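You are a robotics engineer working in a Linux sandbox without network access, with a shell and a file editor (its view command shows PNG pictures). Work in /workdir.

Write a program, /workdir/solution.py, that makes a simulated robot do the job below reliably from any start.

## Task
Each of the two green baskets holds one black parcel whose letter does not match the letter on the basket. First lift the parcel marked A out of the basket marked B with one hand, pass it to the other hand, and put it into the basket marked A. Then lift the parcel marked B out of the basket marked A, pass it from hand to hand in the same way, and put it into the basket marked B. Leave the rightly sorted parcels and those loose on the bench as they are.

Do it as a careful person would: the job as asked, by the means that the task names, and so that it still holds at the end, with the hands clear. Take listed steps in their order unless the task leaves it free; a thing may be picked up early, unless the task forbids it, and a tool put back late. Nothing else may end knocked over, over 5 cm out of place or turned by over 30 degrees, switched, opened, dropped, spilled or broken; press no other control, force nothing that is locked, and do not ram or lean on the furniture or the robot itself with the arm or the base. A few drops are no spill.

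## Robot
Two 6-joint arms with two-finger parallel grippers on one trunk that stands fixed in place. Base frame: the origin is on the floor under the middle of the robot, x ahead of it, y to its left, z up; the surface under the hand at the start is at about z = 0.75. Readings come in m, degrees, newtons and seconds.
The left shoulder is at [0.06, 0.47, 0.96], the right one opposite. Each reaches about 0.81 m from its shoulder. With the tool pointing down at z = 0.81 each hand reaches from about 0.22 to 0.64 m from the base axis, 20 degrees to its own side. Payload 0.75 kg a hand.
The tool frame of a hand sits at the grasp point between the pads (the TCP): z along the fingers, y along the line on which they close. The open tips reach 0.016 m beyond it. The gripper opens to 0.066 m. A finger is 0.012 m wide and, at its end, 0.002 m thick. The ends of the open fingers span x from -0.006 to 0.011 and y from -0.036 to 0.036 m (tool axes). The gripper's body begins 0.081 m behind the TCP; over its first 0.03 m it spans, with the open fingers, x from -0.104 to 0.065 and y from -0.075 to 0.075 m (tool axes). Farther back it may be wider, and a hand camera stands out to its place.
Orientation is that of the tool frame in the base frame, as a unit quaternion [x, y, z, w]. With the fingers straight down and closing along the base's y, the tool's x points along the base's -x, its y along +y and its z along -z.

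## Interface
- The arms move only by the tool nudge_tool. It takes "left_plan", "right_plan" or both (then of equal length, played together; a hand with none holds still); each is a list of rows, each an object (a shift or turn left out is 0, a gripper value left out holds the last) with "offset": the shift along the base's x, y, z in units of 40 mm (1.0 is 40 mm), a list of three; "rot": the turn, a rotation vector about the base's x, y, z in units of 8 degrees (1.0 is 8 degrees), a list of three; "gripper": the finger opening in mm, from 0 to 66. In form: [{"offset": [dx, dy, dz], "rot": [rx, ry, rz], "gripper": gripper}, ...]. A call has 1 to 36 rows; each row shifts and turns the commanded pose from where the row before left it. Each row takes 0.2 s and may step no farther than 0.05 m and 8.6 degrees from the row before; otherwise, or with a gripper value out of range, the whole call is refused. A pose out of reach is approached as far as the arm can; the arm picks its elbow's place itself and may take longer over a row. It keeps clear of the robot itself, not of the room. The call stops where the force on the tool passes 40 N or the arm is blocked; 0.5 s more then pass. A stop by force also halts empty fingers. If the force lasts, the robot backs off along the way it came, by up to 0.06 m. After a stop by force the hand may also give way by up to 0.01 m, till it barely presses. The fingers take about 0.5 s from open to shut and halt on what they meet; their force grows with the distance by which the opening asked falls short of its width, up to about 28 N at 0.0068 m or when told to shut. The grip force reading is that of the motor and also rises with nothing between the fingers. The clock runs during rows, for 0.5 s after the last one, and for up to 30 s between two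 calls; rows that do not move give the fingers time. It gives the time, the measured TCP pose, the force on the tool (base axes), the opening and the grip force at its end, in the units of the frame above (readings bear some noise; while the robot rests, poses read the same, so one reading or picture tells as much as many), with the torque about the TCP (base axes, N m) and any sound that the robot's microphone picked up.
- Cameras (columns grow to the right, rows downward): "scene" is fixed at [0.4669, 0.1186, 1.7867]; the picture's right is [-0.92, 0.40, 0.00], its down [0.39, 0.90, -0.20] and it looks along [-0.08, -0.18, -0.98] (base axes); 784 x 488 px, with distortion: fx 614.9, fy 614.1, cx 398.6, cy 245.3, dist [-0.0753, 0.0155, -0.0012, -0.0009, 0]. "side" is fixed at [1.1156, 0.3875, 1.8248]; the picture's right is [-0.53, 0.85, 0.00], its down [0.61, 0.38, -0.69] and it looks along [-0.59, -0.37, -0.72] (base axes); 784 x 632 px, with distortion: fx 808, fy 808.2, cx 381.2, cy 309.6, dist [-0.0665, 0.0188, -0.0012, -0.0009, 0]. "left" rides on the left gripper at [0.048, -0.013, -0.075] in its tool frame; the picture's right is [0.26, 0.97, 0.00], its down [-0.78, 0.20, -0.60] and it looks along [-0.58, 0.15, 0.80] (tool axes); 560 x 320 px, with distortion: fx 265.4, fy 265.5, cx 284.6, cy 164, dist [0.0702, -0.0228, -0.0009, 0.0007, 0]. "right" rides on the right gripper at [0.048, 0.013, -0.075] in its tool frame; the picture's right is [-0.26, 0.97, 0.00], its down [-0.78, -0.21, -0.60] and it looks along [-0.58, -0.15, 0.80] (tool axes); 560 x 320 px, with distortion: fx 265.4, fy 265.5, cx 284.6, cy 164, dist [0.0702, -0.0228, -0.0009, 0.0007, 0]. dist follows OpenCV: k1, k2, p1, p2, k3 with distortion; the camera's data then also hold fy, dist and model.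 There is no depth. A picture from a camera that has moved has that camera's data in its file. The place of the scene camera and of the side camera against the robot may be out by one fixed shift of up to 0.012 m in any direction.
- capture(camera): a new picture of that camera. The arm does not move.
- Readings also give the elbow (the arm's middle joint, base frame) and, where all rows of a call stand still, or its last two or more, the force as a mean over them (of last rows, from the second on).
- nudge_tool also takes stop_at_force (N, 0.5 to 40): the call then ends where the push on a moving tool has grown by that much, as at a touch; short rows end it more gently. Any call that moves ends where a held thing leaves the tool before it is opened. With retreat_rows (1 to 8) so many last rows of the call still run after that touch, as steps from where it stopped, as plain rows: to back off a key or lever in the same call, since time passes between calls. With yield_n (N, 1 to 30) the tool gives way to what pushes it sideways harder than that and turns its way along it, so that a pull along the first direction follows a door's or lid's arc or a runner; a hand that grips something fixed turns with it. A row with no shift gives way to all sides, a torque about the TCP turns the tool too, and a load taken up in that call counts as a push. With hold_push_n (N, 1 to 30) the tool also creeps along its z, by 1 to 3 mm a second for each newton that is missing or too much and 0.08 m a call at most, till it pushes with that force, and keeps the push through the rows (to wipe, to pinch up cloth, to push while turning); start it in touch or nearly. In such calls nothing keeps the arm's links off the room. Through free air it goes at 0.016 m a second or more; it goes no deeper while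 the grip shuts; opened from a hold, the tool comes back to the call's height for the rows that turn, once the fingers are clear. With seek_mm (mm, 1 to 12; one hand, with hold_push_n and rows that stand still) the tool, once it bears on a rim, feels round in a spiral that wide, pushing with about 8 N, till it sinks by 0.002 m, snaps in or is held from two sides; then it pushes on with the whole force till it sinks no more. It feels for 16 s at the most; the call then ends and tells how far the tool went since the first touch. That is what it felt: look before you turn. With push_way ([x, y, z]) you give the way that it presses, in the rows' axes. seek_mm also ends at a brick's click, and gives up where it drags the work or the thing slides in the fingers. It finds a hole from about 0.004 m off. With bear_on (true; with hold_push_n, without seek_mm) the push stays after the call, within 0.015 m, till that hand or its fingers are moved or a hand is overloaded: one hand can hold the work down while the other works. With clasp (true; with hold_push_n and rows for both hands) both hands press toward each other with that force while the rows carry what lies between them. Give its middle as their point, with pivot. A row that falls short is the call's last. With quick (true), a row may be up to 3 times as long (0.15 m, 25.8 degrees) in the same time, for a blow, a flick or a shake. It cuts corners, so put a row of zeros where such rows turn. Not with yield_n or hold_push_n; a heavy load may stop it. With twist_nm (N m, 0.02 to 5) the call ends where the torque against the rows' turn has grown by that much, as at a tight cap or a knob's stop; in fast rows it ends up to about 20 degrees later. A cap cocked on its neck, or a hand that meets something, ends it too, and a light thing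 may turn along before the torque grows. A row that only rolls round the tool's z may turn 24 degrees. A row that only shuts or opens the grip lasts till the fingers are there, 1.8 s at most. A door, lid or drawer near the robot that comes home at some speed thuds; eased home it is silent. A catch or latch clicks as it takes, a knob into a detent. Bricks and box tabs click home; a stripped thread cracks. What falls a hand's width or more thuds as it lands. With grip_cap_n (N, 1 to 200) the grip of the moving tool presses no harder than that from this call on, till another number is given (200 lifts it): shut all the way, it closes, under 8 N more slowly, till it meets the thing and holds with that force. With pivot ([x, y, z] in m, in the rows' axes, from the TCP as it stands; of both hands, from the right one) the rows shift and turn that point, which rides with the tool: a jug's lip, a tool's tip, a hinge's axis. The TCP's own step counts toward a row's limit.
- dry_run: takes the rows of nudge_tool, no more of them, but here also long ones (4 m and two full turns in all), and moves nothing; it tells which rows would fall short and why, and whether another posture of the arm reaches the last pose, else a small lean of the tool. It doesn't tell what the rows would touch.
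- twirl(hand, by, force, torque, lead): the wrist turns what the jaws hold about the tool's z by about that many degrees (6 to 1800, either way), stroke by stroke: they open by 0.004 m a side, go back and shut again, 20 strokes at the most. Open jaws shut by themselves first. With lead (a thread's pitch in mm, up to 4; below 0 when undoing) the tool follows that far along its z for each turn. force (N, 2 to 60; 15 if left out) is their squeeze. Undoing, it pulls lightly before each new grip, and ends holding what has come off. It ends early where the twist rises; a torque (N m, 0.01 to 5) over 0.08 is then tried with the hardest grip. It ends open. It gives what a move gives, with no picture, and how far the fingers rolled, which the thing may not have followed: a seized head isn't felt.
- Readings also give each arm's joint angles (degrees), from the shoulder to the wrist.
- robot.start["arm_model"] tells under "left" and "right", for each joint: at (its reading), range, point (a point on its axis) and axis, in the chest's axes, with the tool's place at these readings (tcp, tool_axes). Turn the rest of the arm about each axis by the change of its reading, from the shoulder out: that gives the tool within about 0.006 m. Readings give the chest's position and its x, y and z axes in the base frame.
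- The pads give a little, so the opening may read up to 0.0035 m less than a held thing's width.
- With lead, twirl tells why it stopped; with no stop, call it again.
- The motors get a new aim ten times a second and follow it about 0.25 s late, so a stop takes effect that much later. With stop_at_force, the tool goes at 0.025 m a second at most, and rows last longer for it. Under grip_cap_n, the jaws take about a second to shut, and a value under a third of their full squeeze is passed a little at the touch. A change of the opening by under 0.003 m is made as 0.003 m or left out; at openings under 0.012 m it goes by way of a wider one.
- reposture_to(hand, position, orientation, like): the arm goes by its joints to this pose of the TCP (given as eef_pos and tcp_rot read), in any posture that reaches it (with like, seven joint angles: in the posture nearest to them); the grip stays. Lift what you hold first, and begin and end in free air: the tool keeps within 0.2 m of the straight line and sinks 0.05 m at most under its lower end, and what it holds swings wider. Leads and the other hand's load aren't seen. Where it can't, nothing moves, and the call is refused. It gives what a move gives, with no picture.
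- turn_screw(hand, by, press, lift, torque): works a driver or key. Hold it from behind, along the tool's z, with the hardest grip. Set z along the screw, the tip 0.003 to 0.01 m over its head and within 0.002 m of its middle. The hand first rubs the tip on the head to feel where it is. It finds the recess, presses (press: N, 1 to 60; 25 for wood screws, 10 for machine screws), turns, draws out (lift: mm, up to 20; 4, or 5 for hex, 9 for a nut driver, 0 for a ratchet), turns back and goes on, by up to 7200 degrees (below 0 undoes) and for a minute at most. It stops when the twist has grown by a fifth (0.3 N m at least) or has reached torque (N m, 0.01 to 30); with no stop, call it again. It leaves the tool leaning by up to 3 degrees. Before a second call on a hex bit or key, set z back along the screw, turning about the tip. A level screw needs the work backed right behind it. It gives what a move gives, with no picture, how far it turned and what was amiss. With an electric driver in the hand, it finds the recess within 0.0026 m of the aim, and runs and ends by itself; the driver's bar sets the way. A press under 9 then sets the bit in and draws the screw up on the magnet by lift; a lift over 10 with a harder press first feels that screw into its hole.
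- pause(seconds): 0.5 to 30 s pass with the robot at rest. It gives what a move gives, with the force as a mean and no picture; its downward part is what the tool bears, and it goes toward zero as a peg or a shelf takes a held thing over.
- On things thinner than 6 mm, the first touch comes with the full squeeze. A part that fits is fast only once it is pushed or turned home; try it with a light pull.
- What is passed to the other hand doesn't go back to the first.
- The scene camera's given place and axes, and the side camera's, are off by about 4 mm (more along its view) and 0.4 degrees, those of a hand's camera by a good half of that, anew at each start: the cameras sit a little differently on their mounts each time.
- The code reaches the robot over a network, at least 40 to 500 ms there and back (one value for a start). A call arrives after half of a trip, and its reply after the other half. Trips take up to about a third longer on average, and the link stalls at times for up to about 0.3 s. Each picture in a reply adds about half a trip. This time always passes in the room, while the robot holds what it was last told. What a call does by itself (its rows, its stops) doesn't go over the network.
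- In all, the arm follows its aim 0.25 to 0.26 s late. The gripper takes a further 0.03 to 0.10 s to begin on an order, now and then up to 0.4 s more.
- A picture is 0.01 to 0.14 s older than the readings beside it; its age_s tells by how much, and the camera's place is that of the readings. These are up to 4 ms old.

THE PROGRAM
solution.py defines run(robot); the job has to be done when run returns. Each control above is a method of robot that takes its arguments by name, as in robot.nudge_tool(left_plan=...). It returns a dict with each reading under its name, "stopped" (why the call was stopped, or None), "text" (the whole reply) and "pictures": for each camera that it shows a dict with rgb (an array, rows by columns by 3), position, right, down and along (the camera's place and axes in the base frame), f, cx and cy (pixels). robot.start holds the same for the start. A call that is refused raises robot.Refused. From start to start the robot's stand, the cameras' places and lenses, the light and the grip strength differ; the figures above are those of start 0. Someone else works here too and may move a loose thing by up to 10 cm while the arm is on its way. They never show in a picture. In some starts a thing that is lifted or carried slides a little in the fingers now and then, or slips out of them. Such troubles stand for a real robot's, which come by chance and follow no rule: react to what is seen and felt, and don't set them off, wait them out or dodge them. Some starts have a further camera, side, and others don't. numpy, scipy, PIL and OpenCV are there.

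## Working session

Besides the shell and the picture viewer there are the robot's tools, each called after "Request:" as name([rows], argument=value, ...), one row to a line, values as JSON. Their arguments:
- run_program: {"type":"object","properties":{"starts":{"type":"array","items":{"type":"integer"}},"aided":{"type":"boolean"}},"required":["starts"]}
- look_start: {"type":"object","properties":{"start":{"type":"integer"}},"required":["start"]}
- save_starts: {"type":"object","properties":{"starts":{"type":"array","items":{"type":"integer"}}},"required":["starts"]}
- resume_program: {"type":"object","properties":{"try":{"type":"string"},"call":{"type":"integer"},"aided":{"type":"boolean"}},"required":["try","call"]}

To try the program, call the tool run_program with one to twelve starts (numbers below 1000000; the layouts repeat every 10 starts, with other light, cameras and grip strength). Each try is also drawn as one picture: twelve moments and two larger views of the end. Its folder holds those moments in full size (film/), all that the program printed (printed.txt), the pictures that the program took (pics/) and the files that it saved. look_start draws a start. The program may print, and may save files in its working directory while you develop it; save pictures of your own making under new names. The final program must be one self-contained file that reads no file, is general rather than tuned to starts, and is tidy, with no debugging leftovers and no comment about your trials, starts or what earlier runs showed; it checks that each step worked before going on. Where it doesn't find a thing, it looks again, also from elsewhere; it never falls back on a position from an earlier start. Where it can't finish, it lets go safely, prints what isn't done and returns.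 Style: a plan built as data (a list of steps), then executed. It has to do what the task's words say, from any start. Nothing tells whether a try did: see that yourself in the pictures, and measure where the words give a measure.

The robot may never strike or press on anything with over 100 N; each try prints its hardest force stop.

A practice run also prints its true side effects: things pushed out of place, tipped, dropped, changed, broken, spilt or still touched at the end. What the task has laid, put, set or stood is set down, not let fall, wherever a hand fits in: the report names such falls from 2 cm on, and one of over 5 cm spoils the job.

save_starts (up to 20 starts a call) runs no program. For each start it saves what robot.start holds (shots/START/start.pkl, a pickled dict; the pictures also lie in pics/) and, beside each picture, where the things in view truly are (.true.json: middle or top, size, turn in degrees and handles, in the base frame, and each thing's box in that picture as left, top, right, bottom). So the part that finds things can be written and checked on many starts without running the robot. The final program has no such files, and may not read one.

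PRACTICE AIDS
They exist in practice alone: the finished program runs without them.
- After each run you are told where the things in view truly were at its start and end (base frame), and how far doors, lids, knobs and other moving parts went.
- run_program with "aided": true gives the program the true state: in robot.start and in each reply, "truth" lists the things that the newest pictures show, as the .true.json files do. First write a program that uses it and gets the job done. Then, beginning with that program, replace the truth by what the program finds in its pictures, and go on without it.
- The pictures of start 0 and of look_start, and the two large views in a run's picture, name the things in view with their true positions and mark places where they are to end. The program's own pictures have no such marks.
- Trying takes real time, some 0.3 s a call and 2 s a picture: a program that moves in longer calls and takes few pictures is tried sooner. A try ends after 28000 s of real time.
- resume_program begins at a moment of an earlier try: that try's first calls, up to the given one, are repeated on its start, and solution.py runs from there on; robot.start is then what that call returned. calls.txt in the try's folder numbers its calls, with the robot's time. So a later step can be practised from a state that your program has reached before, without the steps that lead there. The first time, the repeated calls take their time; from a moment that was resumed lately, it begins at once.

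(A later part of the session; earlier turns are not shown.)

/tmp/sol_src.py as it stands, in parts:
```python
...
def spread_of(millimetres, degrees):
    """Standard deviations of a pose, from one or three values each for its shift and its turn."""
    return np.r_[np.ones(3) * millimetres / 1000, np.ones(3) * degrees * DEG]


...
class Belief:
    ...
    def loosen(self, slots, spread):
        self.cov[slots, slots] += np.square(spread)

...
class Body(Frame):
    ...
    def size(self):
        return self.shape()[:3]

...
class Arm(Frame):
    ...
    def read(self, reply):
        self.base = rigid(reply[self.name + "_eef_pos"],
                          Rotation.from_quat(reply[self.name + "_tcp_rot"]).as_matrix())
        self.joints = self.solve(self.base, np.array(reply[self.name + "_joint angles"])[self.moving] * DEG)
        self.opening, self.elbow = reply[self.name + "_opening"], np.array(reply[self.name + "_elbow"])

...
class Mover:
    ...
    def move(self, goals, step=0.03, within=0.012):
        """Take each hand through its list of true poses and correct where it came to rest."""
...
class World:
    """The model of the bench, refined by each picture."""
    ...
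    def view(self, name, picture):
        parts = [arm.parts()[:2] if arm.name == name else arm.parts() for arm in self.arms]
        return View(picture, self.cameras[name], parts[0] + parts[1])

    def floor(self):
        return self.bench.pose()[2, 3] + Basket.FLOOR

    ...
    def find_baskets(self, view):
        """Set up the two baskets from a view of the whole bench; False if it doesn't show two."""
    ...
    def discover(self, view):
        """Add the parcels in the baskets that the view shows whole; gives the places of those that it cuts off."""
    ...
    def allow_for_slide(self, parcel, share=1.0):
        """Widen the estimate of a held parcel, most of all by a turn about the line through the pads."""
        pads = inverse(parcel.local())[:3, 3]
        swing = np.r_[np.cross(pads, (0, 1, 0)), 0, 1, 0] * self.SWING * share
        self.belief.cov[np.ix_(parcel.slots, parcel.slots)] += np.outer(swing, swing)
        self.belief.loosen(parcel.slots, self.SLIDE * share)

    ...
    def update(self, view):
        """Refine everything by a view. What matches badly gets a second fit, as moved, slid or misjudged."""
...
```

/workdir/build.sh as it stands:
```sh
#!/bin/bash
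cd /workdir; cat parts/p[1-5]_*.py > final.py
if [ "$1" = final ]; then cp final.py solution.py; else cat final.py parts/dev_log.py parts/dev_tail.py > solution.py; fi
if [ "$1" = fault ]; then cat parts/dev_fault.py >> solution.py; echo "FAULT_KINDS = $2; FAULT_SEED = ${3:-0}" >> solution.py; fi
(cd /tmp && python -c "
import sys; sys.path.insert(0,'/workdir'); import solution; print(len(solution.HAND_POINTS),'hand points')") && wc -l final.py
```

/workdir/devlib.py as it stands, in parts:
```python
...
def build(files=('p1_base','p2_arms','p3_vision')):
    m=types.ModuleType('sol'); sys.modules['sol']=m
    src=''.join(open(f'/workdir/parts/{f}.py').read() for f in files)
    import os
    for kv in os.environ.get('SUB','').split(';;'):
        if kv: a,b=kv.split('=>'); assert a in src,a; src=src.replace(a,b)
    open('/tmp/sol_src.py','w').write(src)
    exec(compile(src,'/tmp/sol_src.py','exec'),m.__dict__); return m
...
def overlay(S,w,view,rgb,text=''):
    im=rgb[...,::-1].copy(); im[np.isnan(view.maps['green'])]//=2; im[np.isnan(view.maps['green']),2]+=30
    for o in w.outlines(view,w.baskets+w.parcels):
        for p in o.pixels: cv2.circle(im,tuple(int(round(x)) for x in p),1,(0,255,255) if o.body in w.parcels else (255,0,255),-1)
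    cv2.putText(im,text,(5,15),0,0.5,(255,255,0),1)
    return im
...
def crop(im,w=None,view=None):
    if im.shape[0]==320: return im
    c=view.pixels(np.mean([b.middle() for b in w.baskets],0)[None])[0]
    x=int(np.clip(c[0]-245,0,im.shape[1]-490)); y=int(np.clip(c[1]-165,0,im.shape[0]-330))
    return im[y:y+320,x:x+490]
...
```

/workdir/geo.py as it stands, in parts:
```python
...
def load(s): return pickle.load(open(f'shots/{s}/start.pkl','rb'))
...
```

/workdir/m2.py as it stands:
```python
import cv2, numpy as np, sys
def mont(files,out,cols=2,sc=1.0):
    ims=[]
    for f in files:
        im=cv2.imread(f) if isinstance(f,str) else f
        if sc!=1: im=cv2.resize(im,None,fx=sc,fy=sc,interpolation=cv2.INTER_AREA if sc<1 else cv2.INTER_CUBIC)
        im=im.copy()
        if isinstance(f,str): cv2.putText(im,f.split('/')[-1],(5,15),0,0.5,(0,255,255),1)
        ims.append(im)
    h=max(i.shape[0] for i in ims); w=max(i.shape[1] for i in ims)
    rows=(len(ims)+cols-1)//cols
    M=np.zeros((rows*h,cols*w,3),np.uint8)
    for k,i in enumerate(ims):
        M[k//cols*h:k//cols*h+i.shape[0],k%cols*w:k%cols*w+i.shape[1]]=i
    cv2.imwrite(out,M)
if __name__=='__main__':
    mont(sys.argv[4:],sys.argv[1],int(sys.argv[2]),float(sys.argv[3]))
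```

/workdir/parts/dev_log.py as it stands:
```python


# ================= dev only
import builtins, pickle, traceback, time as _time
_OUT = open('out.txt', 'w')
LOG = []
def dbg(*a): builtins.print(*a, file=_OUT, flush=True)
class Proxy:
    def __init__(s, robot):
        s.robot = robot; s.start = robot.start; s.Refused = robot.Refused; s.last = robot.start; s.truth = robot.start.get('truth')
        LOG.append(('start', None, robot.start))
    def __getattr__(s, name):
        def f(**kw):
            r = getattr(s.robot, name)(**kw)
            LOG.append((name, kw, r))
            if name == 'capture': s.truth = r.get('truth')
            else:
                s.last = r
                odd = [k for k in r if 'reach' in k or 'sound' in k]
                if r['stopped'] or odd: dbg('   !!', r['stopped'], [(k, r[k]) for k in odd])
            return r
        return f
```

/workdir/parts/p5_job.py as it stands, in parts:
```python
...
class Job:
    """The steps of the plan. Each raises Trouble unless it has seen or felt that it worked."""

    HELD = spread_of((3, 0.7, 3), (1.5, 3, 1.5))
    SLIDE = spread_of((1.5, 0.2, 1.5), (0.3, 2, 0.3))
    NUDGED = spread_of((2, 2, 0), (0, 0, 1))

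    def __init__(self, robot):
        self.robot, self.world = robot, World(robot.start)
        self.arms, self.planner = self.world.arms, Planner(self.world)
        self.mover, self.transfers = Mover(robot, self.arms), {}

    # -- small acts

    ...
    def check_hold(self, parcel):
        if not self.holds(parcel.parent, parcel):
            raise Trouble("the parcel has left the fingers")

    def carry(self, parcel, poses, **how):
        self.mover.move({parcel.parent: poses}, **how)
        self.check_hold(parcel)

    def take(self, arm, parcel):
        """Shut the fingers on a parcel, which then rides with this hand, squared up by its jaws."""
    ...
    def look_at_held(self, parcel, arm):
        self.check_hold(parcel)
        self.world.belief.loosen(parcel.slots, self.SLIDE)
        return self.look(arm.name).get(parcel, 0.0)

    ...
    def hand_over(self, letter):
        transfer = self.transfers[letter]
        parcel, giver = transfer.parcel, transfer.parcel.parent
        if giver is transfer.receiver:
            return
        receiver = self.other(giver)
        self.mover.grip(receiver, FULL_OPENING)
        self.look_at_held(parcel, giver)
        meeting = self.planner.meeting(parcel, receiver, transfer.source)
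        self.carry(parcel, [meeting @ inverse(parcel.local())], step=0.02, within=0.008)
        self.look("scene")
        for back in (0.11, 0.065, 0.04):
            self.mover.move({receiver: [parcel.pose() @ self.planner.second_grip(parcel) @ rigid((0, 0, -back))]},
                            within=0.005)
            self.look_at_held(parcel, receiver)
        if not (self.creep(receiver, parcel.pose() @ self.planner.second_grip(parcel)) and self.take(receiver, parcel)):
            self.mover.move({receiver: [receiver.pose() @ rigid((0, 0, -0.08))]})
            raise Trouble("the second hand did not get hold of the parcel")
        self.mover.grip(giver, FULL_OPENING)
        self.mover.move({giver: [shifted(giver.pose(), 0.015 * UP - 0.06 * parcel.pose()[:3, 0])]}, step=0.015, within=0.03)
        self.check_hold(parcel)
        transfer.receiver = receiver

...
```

View /workdir/view/c.png

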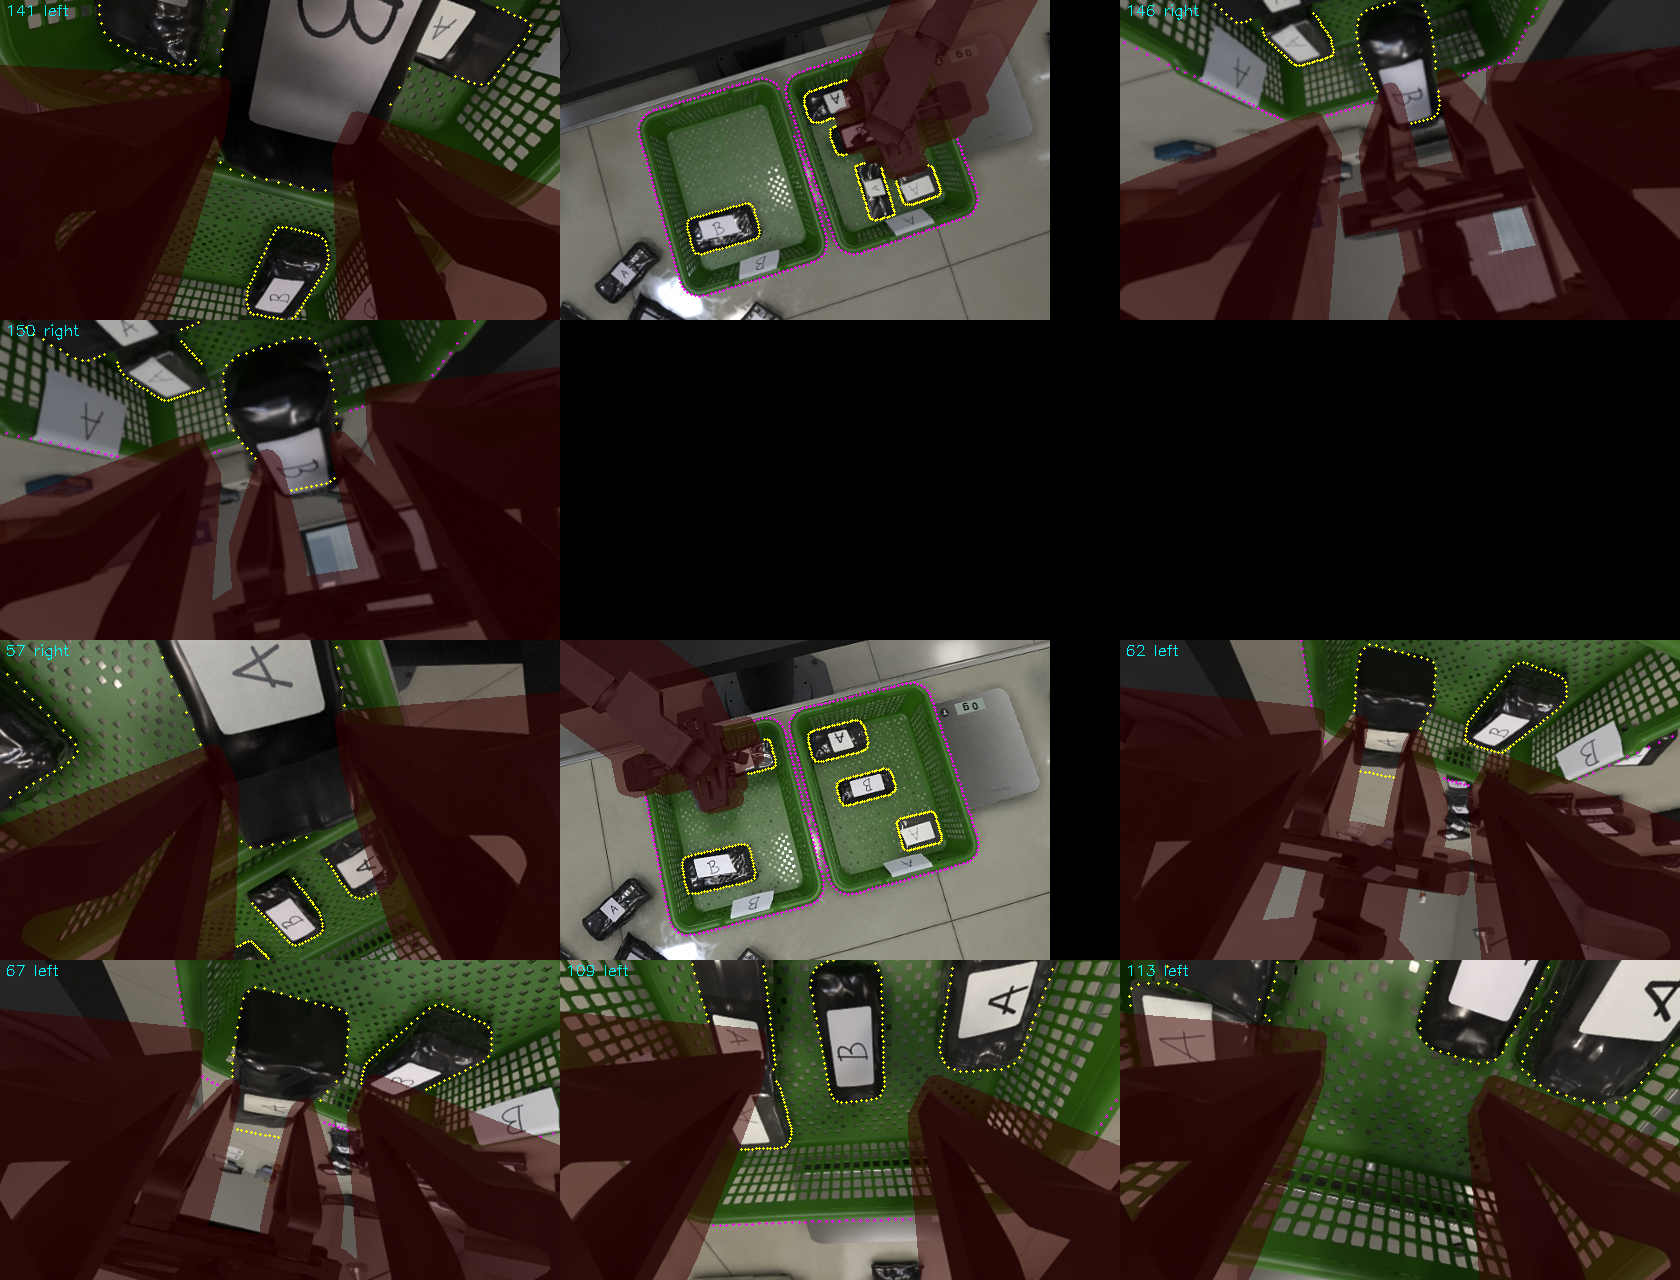

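```bash
cd /workdir && python - <<'E'
p='/workdir/parts/p5_job.py'; s=open(p).read()
s=s.replace("""    SLIDE = spread_of((1.5, 0.2, 1.5), (0.3, 2, 0.3))
""","")
s=s.replace("""        self.world.belief.loosen(parcel.slots, self.SLIDE)
""","")
s=s.replace("""        self.mover.move({parcel.parent: poses}, **how)
        self.check_hold(parcel)
""","""        self.mover.move({parcel.parent: poses}, **how)
        self.check_hold(parcel)
        self.world.allow_for_slide(parcel)
""")
s=s.replace("""        self.look_at_held(parcel, giver)
        meeting""","""        meeting""")
open(p,'w').write(s)
E
cat > t_side.py <<'E'
from devlib import *
import glob
S=build(('p1_base','p2_arms','p3_vision')); ims=[]
for f in sorted(glob.glob('runs/01[123]*')):
    L=pickle.load(open(f+'/log.pkl','rb')); st=L[0][2]
    if 'side' not in st['pictures']: continue
    w=S.World(st); v=w.view('scene',st['pictures']['scene']); w.find_baskets(v); w.discover(v)
    v=w.view('side',st['pictures']['side']); m=w.update(v)
    print(f,' '.join(f'{round(b.size()[0]*1000)}:{x:.2f}' for b,x in m.items()),np.round(w.belief.mean[v.frame.slots][:3]*1000),round(w.floor(),3))
    ims.append(crop(overlay(S,w,v,st['pictures']['side']['rgb'],f),w,v))
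mont(ims[:6],'view/a.png',3)
E
python t_side.py; ./build.sh fault "[('set_down',1,(0.15,1))]"
```

```text
runs/011_start2 339:1.00 339:1.00 123:1.00 106:1.00 74:1.00 [ 1. -3. 10.] 0.763
runs/011_start3 338:0.89 338:1.00 123:0.98 104:0.94 75:1.00 [-4. -1. -0.] 0.762
runs/011_start5 338:0.88 338:0.85 124:0.86 108:0.94 108:1.00 105:0.98 73:1.00 [-7. -2.  3.] 0.762
runs/011_start6 339:0.96 338:1.00 121:0.89 106:1.00 107:1.00 73:0.95 [-2. -3.  8.] 0.761
runs/012_start10 339:0.96 339:1.00 123:1.00 108:0.95 109:1.00 105:1.00 72:1.00 [ 2. -0.  1.] 0.764
runs/012_start11 337:0.96 338:0.90 126:0.97 108:0.94 107:1.00 104:1.00 74:1.00 [4. 0. 3.] 0.763
runs/012_start12 338:0.95 339:1.00 129:1.00 108:1.00 106:1.00 107:1.00 [-1.  3. -0.] 0.764
runs/012_start13 338:0.88 338:0.89 122:0.86 107:0.98 74:1.00 [ 6. -1.  4.] 0.763
runs/012_start4 338:0.96 336:0.98 122:0.91 108:1.00 106:1.00 104:1.00 73:1.00 [2. 2. 2.] 0.765
runs/012_start7 337:0.95 337:0.95 126:0.98 106:1.00 108:1.00 75:1.00 [5. 1. 1.] 0.763
runs/012_start8 339:1.00 339:1.00 124:0.92 105:1.00 71:1.00 [-3. -0.  4.] 0.763
runs/012_start9 338:1.00 338:1.00 124:0.97 103:0.98 109:1.00 69:0.96 [-0. -5. 12.] 0.764
runs/013_start100 339:0.95 339:1.00 123:0.97 108:1.00 109:1.00 104:1.00 71:0.95 [ 4.  4. -2.] 0.769
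363 hand points
1384 final.pyTraceback (most recent call last):
  File "/workdir/t_side.py", line 7, in <module>
    w=S.World(st); v=w.view('scene',st['pictures']['scene']); w.find_baskets(v); w.discover(v)
                                                                                 ~~~~~~~~~~^^^
  File "/tmp/sol_src.py", line 754, in discover
    within = np.min([basket.outside(plane) for basket in self.baskets], 0) < 0.004
             ~~~~~~^^^^^^^^^^^^^^^^^^^^^^^^^^^^^^^^^^^^^^^^^^^^^^^^^^^^^^^
    return _wrapreduction(a, np.minimum, 'min', axis, None, out,
                          keepdims=keepdims, initial=initial, where=where)
    return ufunc.reduce(obj, axis, dtype, out, **passkwargs)
           ~~~~~~~~~~~~^^^^^^^^^^^^^^^^^^^^^^^^^^^^^^^^^^^^^
ValueError: zero-size array to reduction operation minimum which has no identity
```

View /workdir/view/a.png

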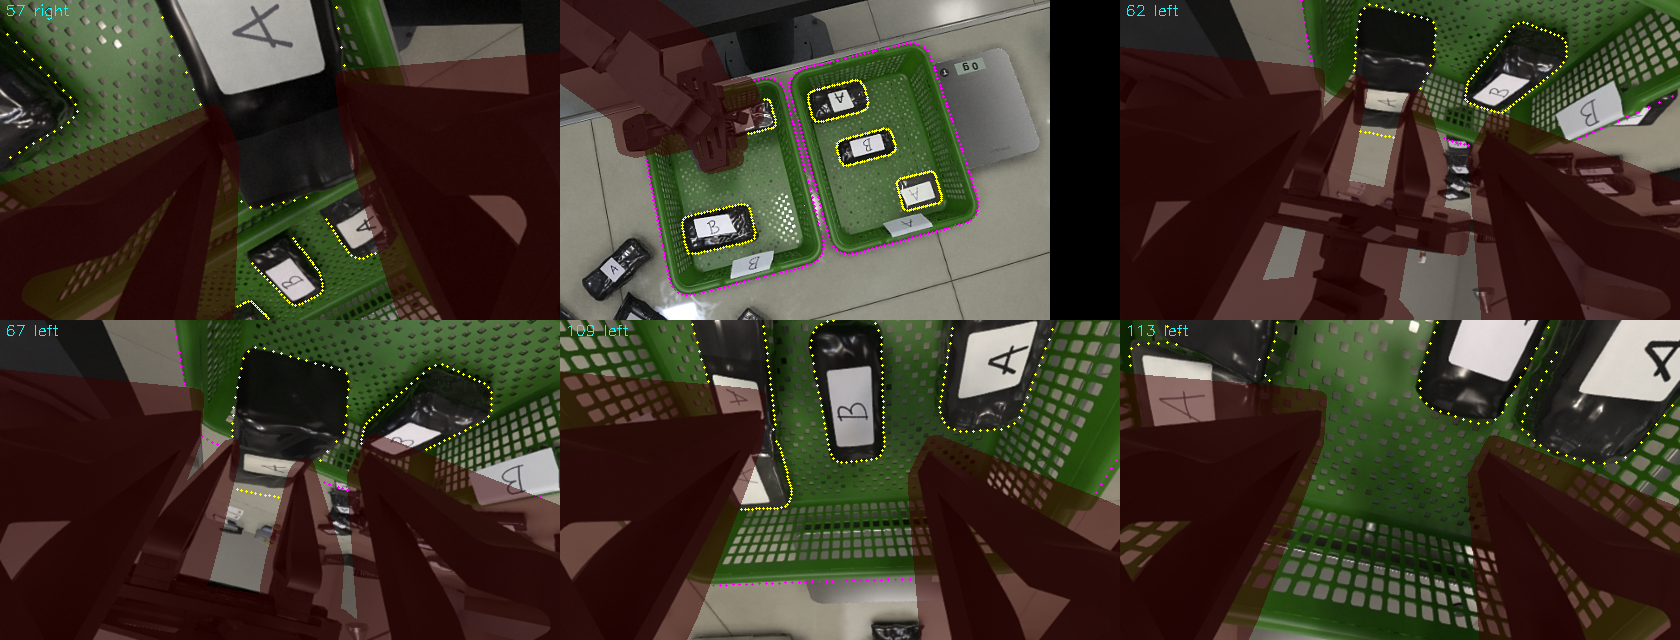

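Request:
run_program(starts=[105,106,107,108,109,110], aided=true)

```text
start 105: the program ran to its end; ended at 319 s after 188 calls; force stops 0; side effects: inbound parcel went back to the first hand; parcel went back to the first hand; 11 by 5 by 4 cm bundled parcel was let fall 5 cm into its place; picture: runs/014_start105/film.png
truly, at the start (base frame, m): 11 by 5 by 3 cm boxed parcel middle [0.37, -0.13, 0.77], turned -90.0 degrees; basket middle [0.43, 0.13, 0.799], turned -90.0 degrees; 11 by 5 by 4 cm bundled parcel middle [0.42, 0.11, 0.775], turned -90.0 degrees; basket middle [0.43, -0.151, 0.8], turned -90.0 degrees; 11 by 7 by 5 cm bundled parcel middle [0.321, 0.081, 0.778], turned -91.0 degrees; parcel scale tare button middle [0.314, 0.305, 0.769], slid to -0.0 (shut 0.0, open 0.002); 13 by 7 by 5 cm bundled parcel middle [0.5, -0.192, 0.778], turned -92.0 degrees; 8 by 6 by 3 cm boxed parcel middle [0.525, 0.185, 0.767], turned -90.0 degrees; parcel scale middle [0.4, 0.36, 0.759], turned -90.0 degrees
truly, at the end (base frame, m): 11 by 5 by 3 cm boxed parcel middle [0.442, -0.081, 0.777], turned 21.0 degrees; basket middle [0.435, 0.129, 0.799], turned -90.0 degrees; 11 by 5 by 4 cm bundled parcel middle [0.436, 0.106, 0.779], turned -26.0 degrees; basket middle [0.423, -0.151, 0.8], turned -89.0 degrees; parcel scale middle [0.4, 0.36, 0.759], turned -90.0 degrees; unsealed soft mailer middle [0.37, 0.618, 0.765], turned -90.0 degrees; parcel scale tare button middle [0.314, 0.305, 0.769], slid to -0.0 (shut 0.0, open 0.002); 13 by 6 by 4 cm bundled parcel middle [0.526, -0.391, 0.772], turned -62.0 degrees; label printer print key middle [0.602, 0.6, 0.833], slid to -0.0 (shut 0.0, open 0.002); 10 by 8 by 4 cm soft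 parcel middle [0.6, -0.543, 0.768], turned -55.0 degrees; label printer power key middle [0.602, 0.68, 0.833], slid to -0.0 (shut 0.0, open 0.002); 11 by 7 by 3 cm soft parcel middle [0.632, -0.364, 0.763], turned -133.0 degrees; 9 by 7 by 4 cm soft parcel middle [0.681, -0.48, 0.783], turned -23.0 degrees; 13 by 7 by 5 cm bundled parcel middle [0.494, -0.191, 0.778], turned -91.0 degrees; 9 by 9 by 4 cm bundled parcel middle [0.648, -0.625, 0.776], turned -13.0 degrees; 8 by 6 by 3 cm boxed parcel middle [0.532, 0.192, 0.767], turned -94.0 degrees
truly, parts that move: parcel scale tare button slides from 0 (shut) to 2 (open) mm: -0 at the start, -0 to -0 on the way, -0 at the end; label printer print key slides from 0 (shut) to 2 (open) mm: -0 at the start, -0 to -0 on the way, -0 at the end; label printer power key slides from 0 (shut) to 2 (open) mm: -0 at the start, -0 to -0 on the way, -0 at the end
set_down A: injected: the held thing left the tool
set_down B: injected: the held thing left the tool
lift_out B: stopped in row 7 (left hand): the held thing left the tool; the commanded pose is now the measured one
Both parcels lie in their baskets.

start 106: the program ran to its end; ended at 272 s after 146 calls; force stops 0; side effects: parcel was dropped, not set down; 11 by 5 by 3 cm boxed parcel was let fall 10 cm into its place; picture: runs/014_start106/film.png
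truly, at the start (base frame, m): 11 by 5 by 3 cm boxed parcel middle [0.42, -0.13, 0.77], turned -90.0 degrees; basket middle [0.48, 0.13, 0.799], turned -90.0 degrees; 11 by 5 by 4 cm bundled parcel middle [0.47, 0.11, 0.775], turned -90.0 degrees; basket middle [0.48, -0.151, 0.8], turned -90.0 degrees; 11 by 7 by 5 cm bundled parcel middle [0.371, 0.081, 0.778], turned -91.0 degrees; parcel scale tare button middle [0.364, 0.305, 0.769], slid to -0.0 (shut 0.0, open 0.002); 8 by 6 by 3 cm boxed parcel middle [0.575, 0.185, 0.767], turned -90.0 degrees; parcel scale middle [0.45, 0.36, 0.759], turned -90.0 degrees; 13 by 7 by 5 cm bundled parcel middle [0.55, -0.192, 0.778], turned -92.0 degrees
truly, at the end (base frame, m): 11 by 5 by 3 cm boxed parcel middle [0.557, 0.082, 0.77], turned 89.0 degrees; basket middle [0.48, 0.13, 0.799], turned -90.0 degrees; 11 by 5 by 4 cm bundled parcel middle [0.437, -0.15, 0.779], turned 94.0 degrees; basket middle [0.48, -0.151, 0.8], turned -90.0 degrees; unsealed soft mailer middle [0.42, 0.618, 0.765], turned -90.0 degrees; parcel scale middle [0.45, 0.36, 0.759], turned -90.0 degrees; parcel scale tare button middle [0.364, 0.305, 0.769], slid to -0.0 (shut 0.0, open 0.002); 13 by 6 by 4 cm bundled parcel middle [0.576, -0.391, 0.772], turned -62.0 degrees; label printer print key middle [0.652, 0.6, 0.833], slid to -0.0 (shut 0.0, open 0.002); 10 by 8 by 4 cm soft parcel middle [0.65, -0.543, 0.768], turned -55.0 degrees; label printer power key middle [0.652, 0.68, 0.833], slid to -0.0 (shut 0.0, open 0.002); 13 by 7 by 5 cm bundled parcel middle [0.551, -0.192, 0.778], turned -91.0 degrees; 11 by 7 by 3 cm soft parcel middle [0.682, -0.364, 0.763], turned -133.0 degrees; 8 by 6 by 3 cm boxed parcel middle [0.575, 0.185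, 0.767], turned -90.0 degrees; 9 by 7 by 4 cm soft parcel middle [0.731, -0.48, 0.783], turned -23.0 degrees
truly, parts that move: parcel scale tare button slides from 0 (shut) to 2 (open) mm: -0 at the start, -0 to -0 on the way, -0 at the end; label printer print key slides from 0 (shut) to 2 (open) mm: -0 at the start, -0 to -0 on the way, -0 at the end; label printer power key slides from 0 (shut) to 2 (open) mm: -0 at the start, -0 to -0 on the way, -0 at the end
set_down A: injected: the held thing left the tool
set_down B: injected: the held thing left the tool
Both parcels lie in their baskets.

start 107: the program ran to its end; ended at 476 s after 259 calls; force stops 3, the hardest at 40 N; side effects: 11 by 5 by 3 cm boxed parcel was let fall 3 cm into its place; picture: runs/014_start107/film.png
truly, at the start (base frame, m): 11 by 5 by 3 cm boxed parcel middle [0.42, -0.18, 0.77], turned -90.0 degrees; basket middle [0.48, 0.08, 0.799], turned -90.0 degrees; 11 by 5 by 4 cm bundled parcel middle [0.47, 0.06, 0.775], turned -90.0 degrees; basket middle [0.48, -0.201, 0.8], turned -90.0 degrees; 11 by 7 by 5 cm bundled parcel middle [0.371, 0.031, 0.778], turned -91.0 degrees; parcel scale tare button middle [0.364, 0.255, 0.769], slid to -0.0 (shut 0.0, open 0.002); parcel scale middle [0.45, 0.31, 0.759], turned -90.0 degrees; 13 by 7 by 5 cm bundled parcel middle [0.55, -0.242, 0.778], turned -92.0 degrees; 8 by 6 by 3 cm boxed parcel middle [0.575, 0.135, 0.767], turned -90.0 degrees
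truly, at the end (base frame, m): 11 by 5 by 3 cm boxed parcel middle [0.504, -0.049, 0.857], turned 140.0 degrees; basket middle [0.48, 0.08, 0.799], turned -90.0 degrees; 11 by 5 by 4 cm bundled parcel middle [0.47, 0.06, 0.775], turned -90.0 degrees; basket middle [0.48, -0.201, 0.8], turned -90.0 degrees; unsealed soft mailer middle [0.42, 0.568, 0.765], turned -90.0 degrees; parcel scale middle [0.45, 0.31, 0.759], turned -90.0 degrees; 13 by 6 by 4 cm bundled parcel middle [0.576, -0.441, 0.772], turned -62.0 degrees; parcel scale tare button middle [0.364, 0.255, 0.769], slid to -0.0 (shut 0.0, open 0.002); label printer print key middle [0.652, 0.55, 0.833], slid to -0.0 (shut 0.0, open 0.002); label printer power key middle [0.652, 0.63, 0.833], slid to -0.0 (shut 0.0, open 0.002); 13 by 7 by 5 cm bundled parcel middle [0.55, -0.242, 0.778], turned -92.0 degrees; 10 by 8 by 4 cm soft parcel middle [0.65, -0.593, 0.768], turned -55.0 degrees; 11 by 7 by 3 cm soft parcel middle [0.682, -0.414, 0.763], turned -133.0 degrees; label printer middle [0.717, 0.59, 0.791], turned -90.0 degrees; 9 by 7 by 4 cm soft parcel middle [0.731, -0.53, 0.783], turned -23.0 degrees
truly, parts that move: parcel scale tare button slides from 0 (shut) to 2 (open) mm: -0 at the start, -0 to -0 on the way, -0 at the end; label printer print key slides from 0 (shut) to 2 (open) mm: -0 at the start, -0 to -0 on the way, -0 at the end; label printer power key slides from 0 (shut) to 2 (open) mm: -0 at the start, -0 to -0 on the way, -0 at the end
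set_down A: injected: the held thing left the tool
lift_out A: the parcel is not where it was
lift_out A: the parcel is not where it was
lift_out A: the parcel is not where it was
lift_out A: the parcel is not where it was
lift_out A: the parcel is not where it was
lift_out A: the parcel is not where it was
lift_out A: stopped in row 2 (left hand): the force on the tool passed its limit at 40 N (the readings are from after the stop); the commanded pose is now the measured one
lift_out A: the parcel is not where it was
lift_out A: the parcel is not where it was
lift_out A: the parcel is not where it was
lift_out A: the parcel is not where it was
lift_out A: stopped in row 2 (left hand): the force on the tool passed its limit at 40 N (the readings are from after the stop); the commanded pose is now the measured one
lift_out A: the parcel is not where it was
lift_out A: stopped in row 2 (left hand): the force on the tool passed its limit at 40 N (the readings are from after the stop); the commanded pose is now the measured one
Not done: lift_out A, hand_over A, set_down A, confirm A, lift_out B, hand_over B, set_down B, confirm B

start 108: the program ran to its end; ended at 669 s after 322 calls; force stops 0; side effects: 11 by 5 by 4 cm bundled parcel was let fall 4 cm into its place; picture: runs/014_start108/film.png
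truly, at the start (base frame, m): 11 by 5 by 3 cm boxed parcel middle [0.37, -0.13, 0.77], turned -90.0 degrees; basket middle [0.43, 0.13, 0.799], turned -90.0 degrees; 11 by 5 by 4 cm bundled parcel middle [0.42, 0.11, 0.775], turned -90.0 degrees; basket middle [0.43, -0.151, 0.8], turned -90.0 degrees; 11 by 7 by 5 cm bundled parcel middle [0.321, 0.081, 0.778], turned -91.0 degrees; 13 by 7 by 5 cm bundled parcel middle [0.5, -0.192, 0.778], turned -92.0 degrees; parcel scale tare button middle [0.314, 0.305, 0.769], slid to -0.0 (shut 0.0, open 0.002); 8 by 6 by 3 cm boxed parcel middle [0.525, 0.185, 0.767], turned -90.0 degrees; 13 by 6 by 4 cm bundled parcel middle [0.526, -0.391, 0.772], turned -62.0 degrees; parcel scale middle [0.4, 0.36, 0.759], turned -90.0 degrees
truly, at the end (base frame, m): 11 by 5 by 3 cm boxed parcel middle [0.499, 0.084, 0.77], turned 85.0 degrees; basket middle [0.43, 0.128, 0.799], turned -91.0 degrees; 11 by 5 by 4 cm bundled parcel middle [0.392, 0.0, 0.861], turned -63.0 degrees; basket middle [0.43, -0.151, 0.8], turned -90.0 degrees; parcel scale middle [0.4, 0.36, 0.759], turned -90.0 degrees; 13 by 6 by 4 cm bundled parcel middle [0.526, -0.391, 0.772], turned -62.0 degrees; parcel scale tare button middle [0.314, 0.305, 0.769], slid to -0.0 (shut 0.0, open 0.002); 10 by 8 by 4 cm soft parcel middle [0.6, -0.543, 0.768], turned -55.0 degrees; 11 by 7 by 3 cm soft parcel middle [0.632, -0.364, 0.763], turned -133.0 degrees; 13 by 7 by 5 cm bundled parcel middle [0.5, -0.192, 0.778], turned -92.0 degrees; 9 by 7 by 4 cm soft parcel middle [0.681, -0.48, 0.783], turned -23.0 degrees; 9 by 9 by 4 cm bundled parcel middle [0.648, -0.625, 0.776], turned -13.0 degrees; 8 by 6 by 3 cm boxed parcel middle [0.526, 0.183, 0.767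], turned -90.0 degrees; 15 by 10 by 3 cm soft parcel middle [0.698, -0.554, 0.765], turned -80.0 degrees
truly, parts that move: parcel scale tare button slides from 0 (shut) to 2 (open) mm: -0 at the start, -0 to -0 on the way, -0 at the end; label printer print key slides from 0 (shut) to 2 (open) mm: -0 at the start, -0 to -0 on the way, -0 at the end; label printer power key slides from 0 (shut) to 2 (open) mm: -0 at the start, -0 to -0 on the way, -0 at the end; label printer lid turns from 0 (shut) to 105 (open) degrees: -0 at the start, -0 to -0 on the way, -0 at the end
set_down A: injected: the held thing left the tool
lift_out A: stopped in row 8 (right hand): the held thing left the tool; the commanded pose is now the measured one
lift_out B: stopped in row 5 (left hand): the held thing left the tool; the commanded pose is now the measured one
set_down B: injected: the held thing left the tool
lift_out B: the parcel is not where it was
lift_out B: the parcel is not where it was
lift_out B: the parcel is not where it was
lift_out B: the parcel is not where it was
lift_out B: the parcel is not where it was
lift_out B: the parcel is not where it was
lift_out B: the parcel is not where it was
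lift_out B: the parcel is not where it was
lift_out B: the parcel is not where it was
lift_out B: the parcel is not where it was
lift_out B: the parcel is not where it was
Not done: lift_out B, hand_over B, set_down B, confirm B

start 109: the program ran to its end; ended at 352 s after 184 calls; force stops 0; side effects: none; picture: runs/014_start109/film.png
truly, at the start (base frame, m): 11 by 5 by 3 cm boxed parcel middle [0.42, -0.13, 0.77], turned -90.0 degrees; basket middle [0.48, 0.13, 0.799], turned -90.0 degrees; 11 by 5 by 4 cm bundled parcel middle [0.47, 0.11, 0.775], turned -90.0 degrees; basket middle [0.48, -0.151, 0.8], turned -90.0 degrees; 11 by 7 by 5 cm bundled parcel middle [0.371, 0.081, 0.778], turned -91.0 degrees; parcel scale tare button middle [0.364, 0.305, 0.769], slid to -0.0 (shut 0.0, open 0.002); 13 by 7 by 5 cm bundled parcel middle [0.55, -0.192, 0.778], turned -92.0 degrees; 8 by 6 by 3 cm boxed parcel middle [0.575, 0.185, 0.767], turned -90.0 degrees; parcel scale middle [0.45, 0.36, 0.759], turned -90.0 degrees; 13 by 6 by 4 cm bundled parcel middle [0.576, -0.391, 0.772], turned -62.0 degrees
truly, at the end (base frame, m): 11 by 5 by 3 cm boxed parcel middle [0.57, 0.081, 0.77], turned 95.0 degrees; basket middle [0.48, 0.13, 0.799], turned -90.0 degrees; 11 by 5 by 4 cm bundled parcel middle [0.42, -0.11, 0.779], turned -30.0 degrees; basket middle [0.48, -0.149, 0.8], turned -91.0 degrees; unsealed soft mailer middle [0.42, 0.618, 0.765], turned -90.0 degrees; parcel scale middle [0.45, 0.36, 0.759], turned -90.0 degrees; parcel scale tare button middle [0.364, 0.305, 0.769], slid to -0.0 (shut 0.0, open 0.002); 13 by 6 by 4 cm bundled parcel middle [0.576, -0.391, 0.772], turned -62.0 degrees; label printer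 print key middle [0.652, 0.6, 0.833], slid to -0.0 (shut 0.0, open 0.002); 10 by 8 by 4 cm soft parcel middle [0.65, -0.543, 0.768], turned -55.0 degrees; label printer power key middle [0.652, 0.68, 0.833], slid to -0.0 (shut 0.0, open 0.002); 13 by 7 by 5 cm bundled parcel middle [0.551, -0.191, 0.778], turned -92.0 degrees; 11 by 7 by 3 cm soft parcel middle [0.682, -0.364, 0.763], turned -133.0 degrees; 8 by 6 by 3 cm boxed parcel middle [0.575, 0.185, 0.767], turned -90.0 degrees; 9 by 7 by 4 cm soft parcel middle [0.731, -0.48, 0.783], turned -23.0 degrees
truly, parts that move: parcel scale tare button slides from 0 (shut) to 2 (open) mm: -0 at the start, -0 to -0 on the way, -0 at the end; label printer print key slides from 0 (shut) to 2 (open) mm: -0 at the start, -0 to -0 on the way, -0 at the end; label printer power key slides from 0 (shut) to 2 (open) mm: -0 at the start, -0 to -0 on the way, -0 at the end
set_down A: injected: the held thing left the tool
set_down B: injected: the held thing left the tool
Both parcels lie in their baskets.

start 110: the program ran to its end; ended at 291 s after 184 calls; force stops 0; side effects: none; picture: runs/014_start110/film.png
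truly, at the start (base frame, m): 11 by 5 by 3 cm boxed parcel middle [0.42, -0.13, 0.77], turned -90.0 degrees; basket middle [0.48, 0.13, 0.799], turned -90.0 degrees; 11 by 5 by 4 cm bundled parcel middle [0.47, 0.11, 0.775], turned -90.0 degrees; basket middle [0.48, -0.151, 0.8], turned -90.0 degrees; 11 by 7 by 5 cm bundled parcel middle [0.371, 0.081, 0.778], turned -91.0 degrees; parcel scale tare button middle [0.364, 0.305, 0.769], slid to -0.0 (shut 0.0, open 0.002); 13 by 7 by 5 cm bundled parcel middle [0.55, -0.192, 0.778], turned -92.0 degrees; 8 by 6 by 3 cm boxed parcel middle [0.575, 0.185, 0.767], turned -90.0 degrees; parcel scale middle [0.45, 0.36, 0.759], turned -90.0 degrees
truly, at the end (base frame, m): 11 by 5 by 3 cm boxed parcel middle [0.571, 0.097, 0.77], turned -2.0 degrees; basket middle [0.492, 0.129, 0.799], turned -89.0 degrees; 11 by 5 by 4 cm bundled parcel middle [0.424, -0.137, 0.774], turned -5.0 degrees; basket middle [0.475, -0.147, 0.8], turned -90.0 degrees; unsealed soft mailer middle [0.42, 0.618, 0.765], turned -90.0 degrees; parcel scale middle [0.45, 0.36, 0.759], turned -90.0 degrees; parcel scale tare button middle [0.364, 0.305, 0.769], slid to -0.0 (shut 0.0, open 0.002); 13 by 6 by 4 cm bundled parcel middle [0.576, -0.391, 0.772], turned -62.0 degrees; label printer print key middle [0.652, 0.6, 0.833], slid to -0.0 (shut 0.0, open 0.002); 10 by 8 by 4 cm soft parcel middle [0.65, -0.543, 0.768], turned -55.0 degrees; label printer power key middle [0.652, 0.68, 0.833], slid to -0.0 (shut 0.0, open 0.002); 13 by 7 by 5 cm bundled parcel middle [0.548, -0.19, 0.778], turned -92.0 degrees; 11 by 7 by 3 cm soft parcel middle [0.682, -0.364, 0.763], turned -133.0 degrees; 8 by 6 by 3 cm boxed parcel middle [0.586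, 0.186, 0.767], turned -89.0 degrees; 9 by 7 by 4 cm soft parcel middle [0.731, -0.48, 0.783], turned -23.0 degrees
truly, parts that move: parcel scale tare button slides from 0 (shut) to 2 (open) mm: -0 at the start, -0 to -0 on the way, -0 at the end; label printer print key slides from 0 (shut) to 2 (open) mm: -0 at the start, -0 to -0 on the way, -0 at the end; label printer power key slides from 0 (shut) to 2 (open) mm: -0 at the start, -0 to -0 on the way, -0 at the end
set_down A: injected: the held thing left the tool
lift_out A: stopped in row 9 (right hand): the held thing left the tool; the commanded pose is now the measured one
set_down B: injected: the held thing left the tool
Both parcels lie in their baskets.
```

```bash
cd /workdir && cat > lg.sh <<'E'
#!/bin/bash
# condensed log: lg.sh run [pattern]
grep -v "^    mv" runs/$1/out.txt | sed -n '/== lift_out/,$p' | grep -E "${2:-INJ|TROUB|retr|grasp|place|== (lift|hand|set|conf)|grip }" | sed -E 's/err\[[^]]*\]\[[^]]*\]//; s/K[01]:[0-9.]+ //g; s/; the commanded.*//' | awk '/place/{p=$0;next} {if(p){print p;p=""} print}' | cut -c1-200
E
chmod +x lg.sh; echo 105; ./lg.sh 014_start105; echo 106; ./lg.sh 014_start106
```

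```text
105
== lift_out call 21 t=37
  grasp right cost 0.22 tcp [ 370 -163  782] rel [-33   0  26] z [ 0.09 -0.   -1.  ] open 66
  grip right 0 -> 46.1
== hand_over call 32 t=56
  grip left 0 -> 45.8
== set_down call 49 t=76
  place cost 1.38 at [ 87 -46] ang [ 87.7 -10.6  13.2] grip [35 24] 34.6
  INJECT drop at [0.462 0.052 0.931] [('11 by 5 by 3', [0.519, 0.104, 0.777], 37.0, 90), ('11 by 5 by 4', [0.415, 0.12, 0.775], -92.0, 0)]
  TROUBLE set_down injected: the held thing left the tool
== lift_out call 54 t=89
  retrieve p104 -> True at [522 103 778] size [108  34  45]
  grasp left cost 0.24 tcp [498  86 786] rel [-30   0  28] z [ 0.07 -0.05 -1.  ] open 61
  grip left 0 -> 32.9
== hand_over call 72 t=118
== set_down call 72 t=118
  place cost 0.22 at [ 78 -36] ang [-1.6 -1.3  0.4] grip [-30  29] -0.4
== confirm call 85 t=136
== lift_out call 87 t=143
  grasp left cost 0.42 tcp [422 154 782] rel [35  0 26] z [-0.09  0.   -1.  ] open 66
  grip left 0 -> 49.4
== hand_over call 98 t=162
  grip right 0 -> 49.9
== set_down call 114 t=182
  place cost 0.08 at [-57   5] ang [-4.4 -0.1 13. ] grip [33 28] 41.6
  INJECT drop at [ 0.399 -0.026  0.922] [('11 by 5 by 3', [0.508, 0.12, 0.777], -1.0, 90), ('11 by 5 by 4', [0.433, 0.09, 0.779], -39.0, 116)]
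  TROUBLE set_down injected: the held thing left the tool
== lift_out call 119 t=194
  retrieve p104 -> True at [434  89 774] size [107  49  39]
  grasp left cost 1.15 tcp [412 115 787] rel [-35   0  33] z [ 0.16  0.07 -0.98] open 66
  grip left 0 -> 45.4
  TROUBLE lift_out stopped in row 7 (left hand): the held thing left the tool
== lift_out call 140 t=241
  retrieve p104 -> True at [517 131 778] size [104  34  46]
  grasp left cost 2.10 tcp [541 123 804] rel [25  0 43] z [ 0.19  0.13 -0.97] open 66
  grip left 0 -> 34.6
== hand_over call 156 t=269
  grip right 0 -> 32.4
== set_down call 172 t=292
  place cost 0.02 at [25 53] ang [-1.634e+02  1.000e-01  2.000e+00] grip [34 37] 56.8
== confirm call 186 t=315
106
== lift_out call 19 t=39
  grasp right cost 0.22 tcp [427 -96 785] rel [33  0 25] z [-0.09 -0.   -1.  ] open 66
  grip right 0 -> 45.9
== hand_over call 30 t=59
  grip left 0 -> 45.5
== set_down call 46 t=86
  place cost 1.71 at [ 79 -44] ang [ 82.7 -10.3  13.8] grip [34 22] 35.8
  INJECT drop at [0.556 0.112 0.932] [('11 by 5 by 3', [0.528, 0.082, 0.77], 91.0, 0), ('11 by 5 by 4', [0.47, 0.11, 0.775], -90.0, 0)]
  TROUBLE set_down injected: the held thing left the tool
== lift_out call 51 t=101
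  retrieve p104 -> True at [532  80 777] size [108  44  34]
  grasp left cost 3.52 tcp [530 113 797] rel [-35   0  34] z [ 0.22 -0.09 -0.97] open 61
  grip left 0 -> 45.2
== hand_over call 68 t=134
== set_down call 68 t=134
  place cost 0.41 at [ 74 -44] ang [-91.3   3.9   2.8] grip [-37  35] -13.5
== confirm call 81 t=154
== lift_out call 83 t=158
  grasp left cost 0.34 tcp [470 140 786] rel [34  0 26] z [-0.1  0.  -1. ] open 66
  grip left 0 -> 49.5
== hand_over call 96 t=182
  grip right 0 -> 49.2
== set_down call 112 t=204
  place cost 0.05 at [-56  30] ang [-25.8   0.    8.8] grip [34 29] 36.8
  INJECT drop at [ 0.45  -0.082  0.927] [('11 by 5 by 3', [0.557, 0.082, 0.77], 89.0, 0), ('11 by 5 by 4', [0.473, -0.164, 0.779], 115.0, 90)]
  TROUBLE set_down injected: the held thing left the tool
== lift_out call 117 t=219
  retrieve p104 -> True at [ 477 -165  783] size [105  39  48]
  grasp right cost 0.11 tcp [ 460 -135  793] rel [-34   0  32] z [ 0.12 -0.   -0.99] open 66
  grip right 0 -> 39.3
== hand_over call 133 t=248
== set_down call 133 t=248
  place cost 0.00 at [-39   0] ang [-84.6  -0.    1. ] grip [-34  34] -7.7
== confirm call 144 t=267
```

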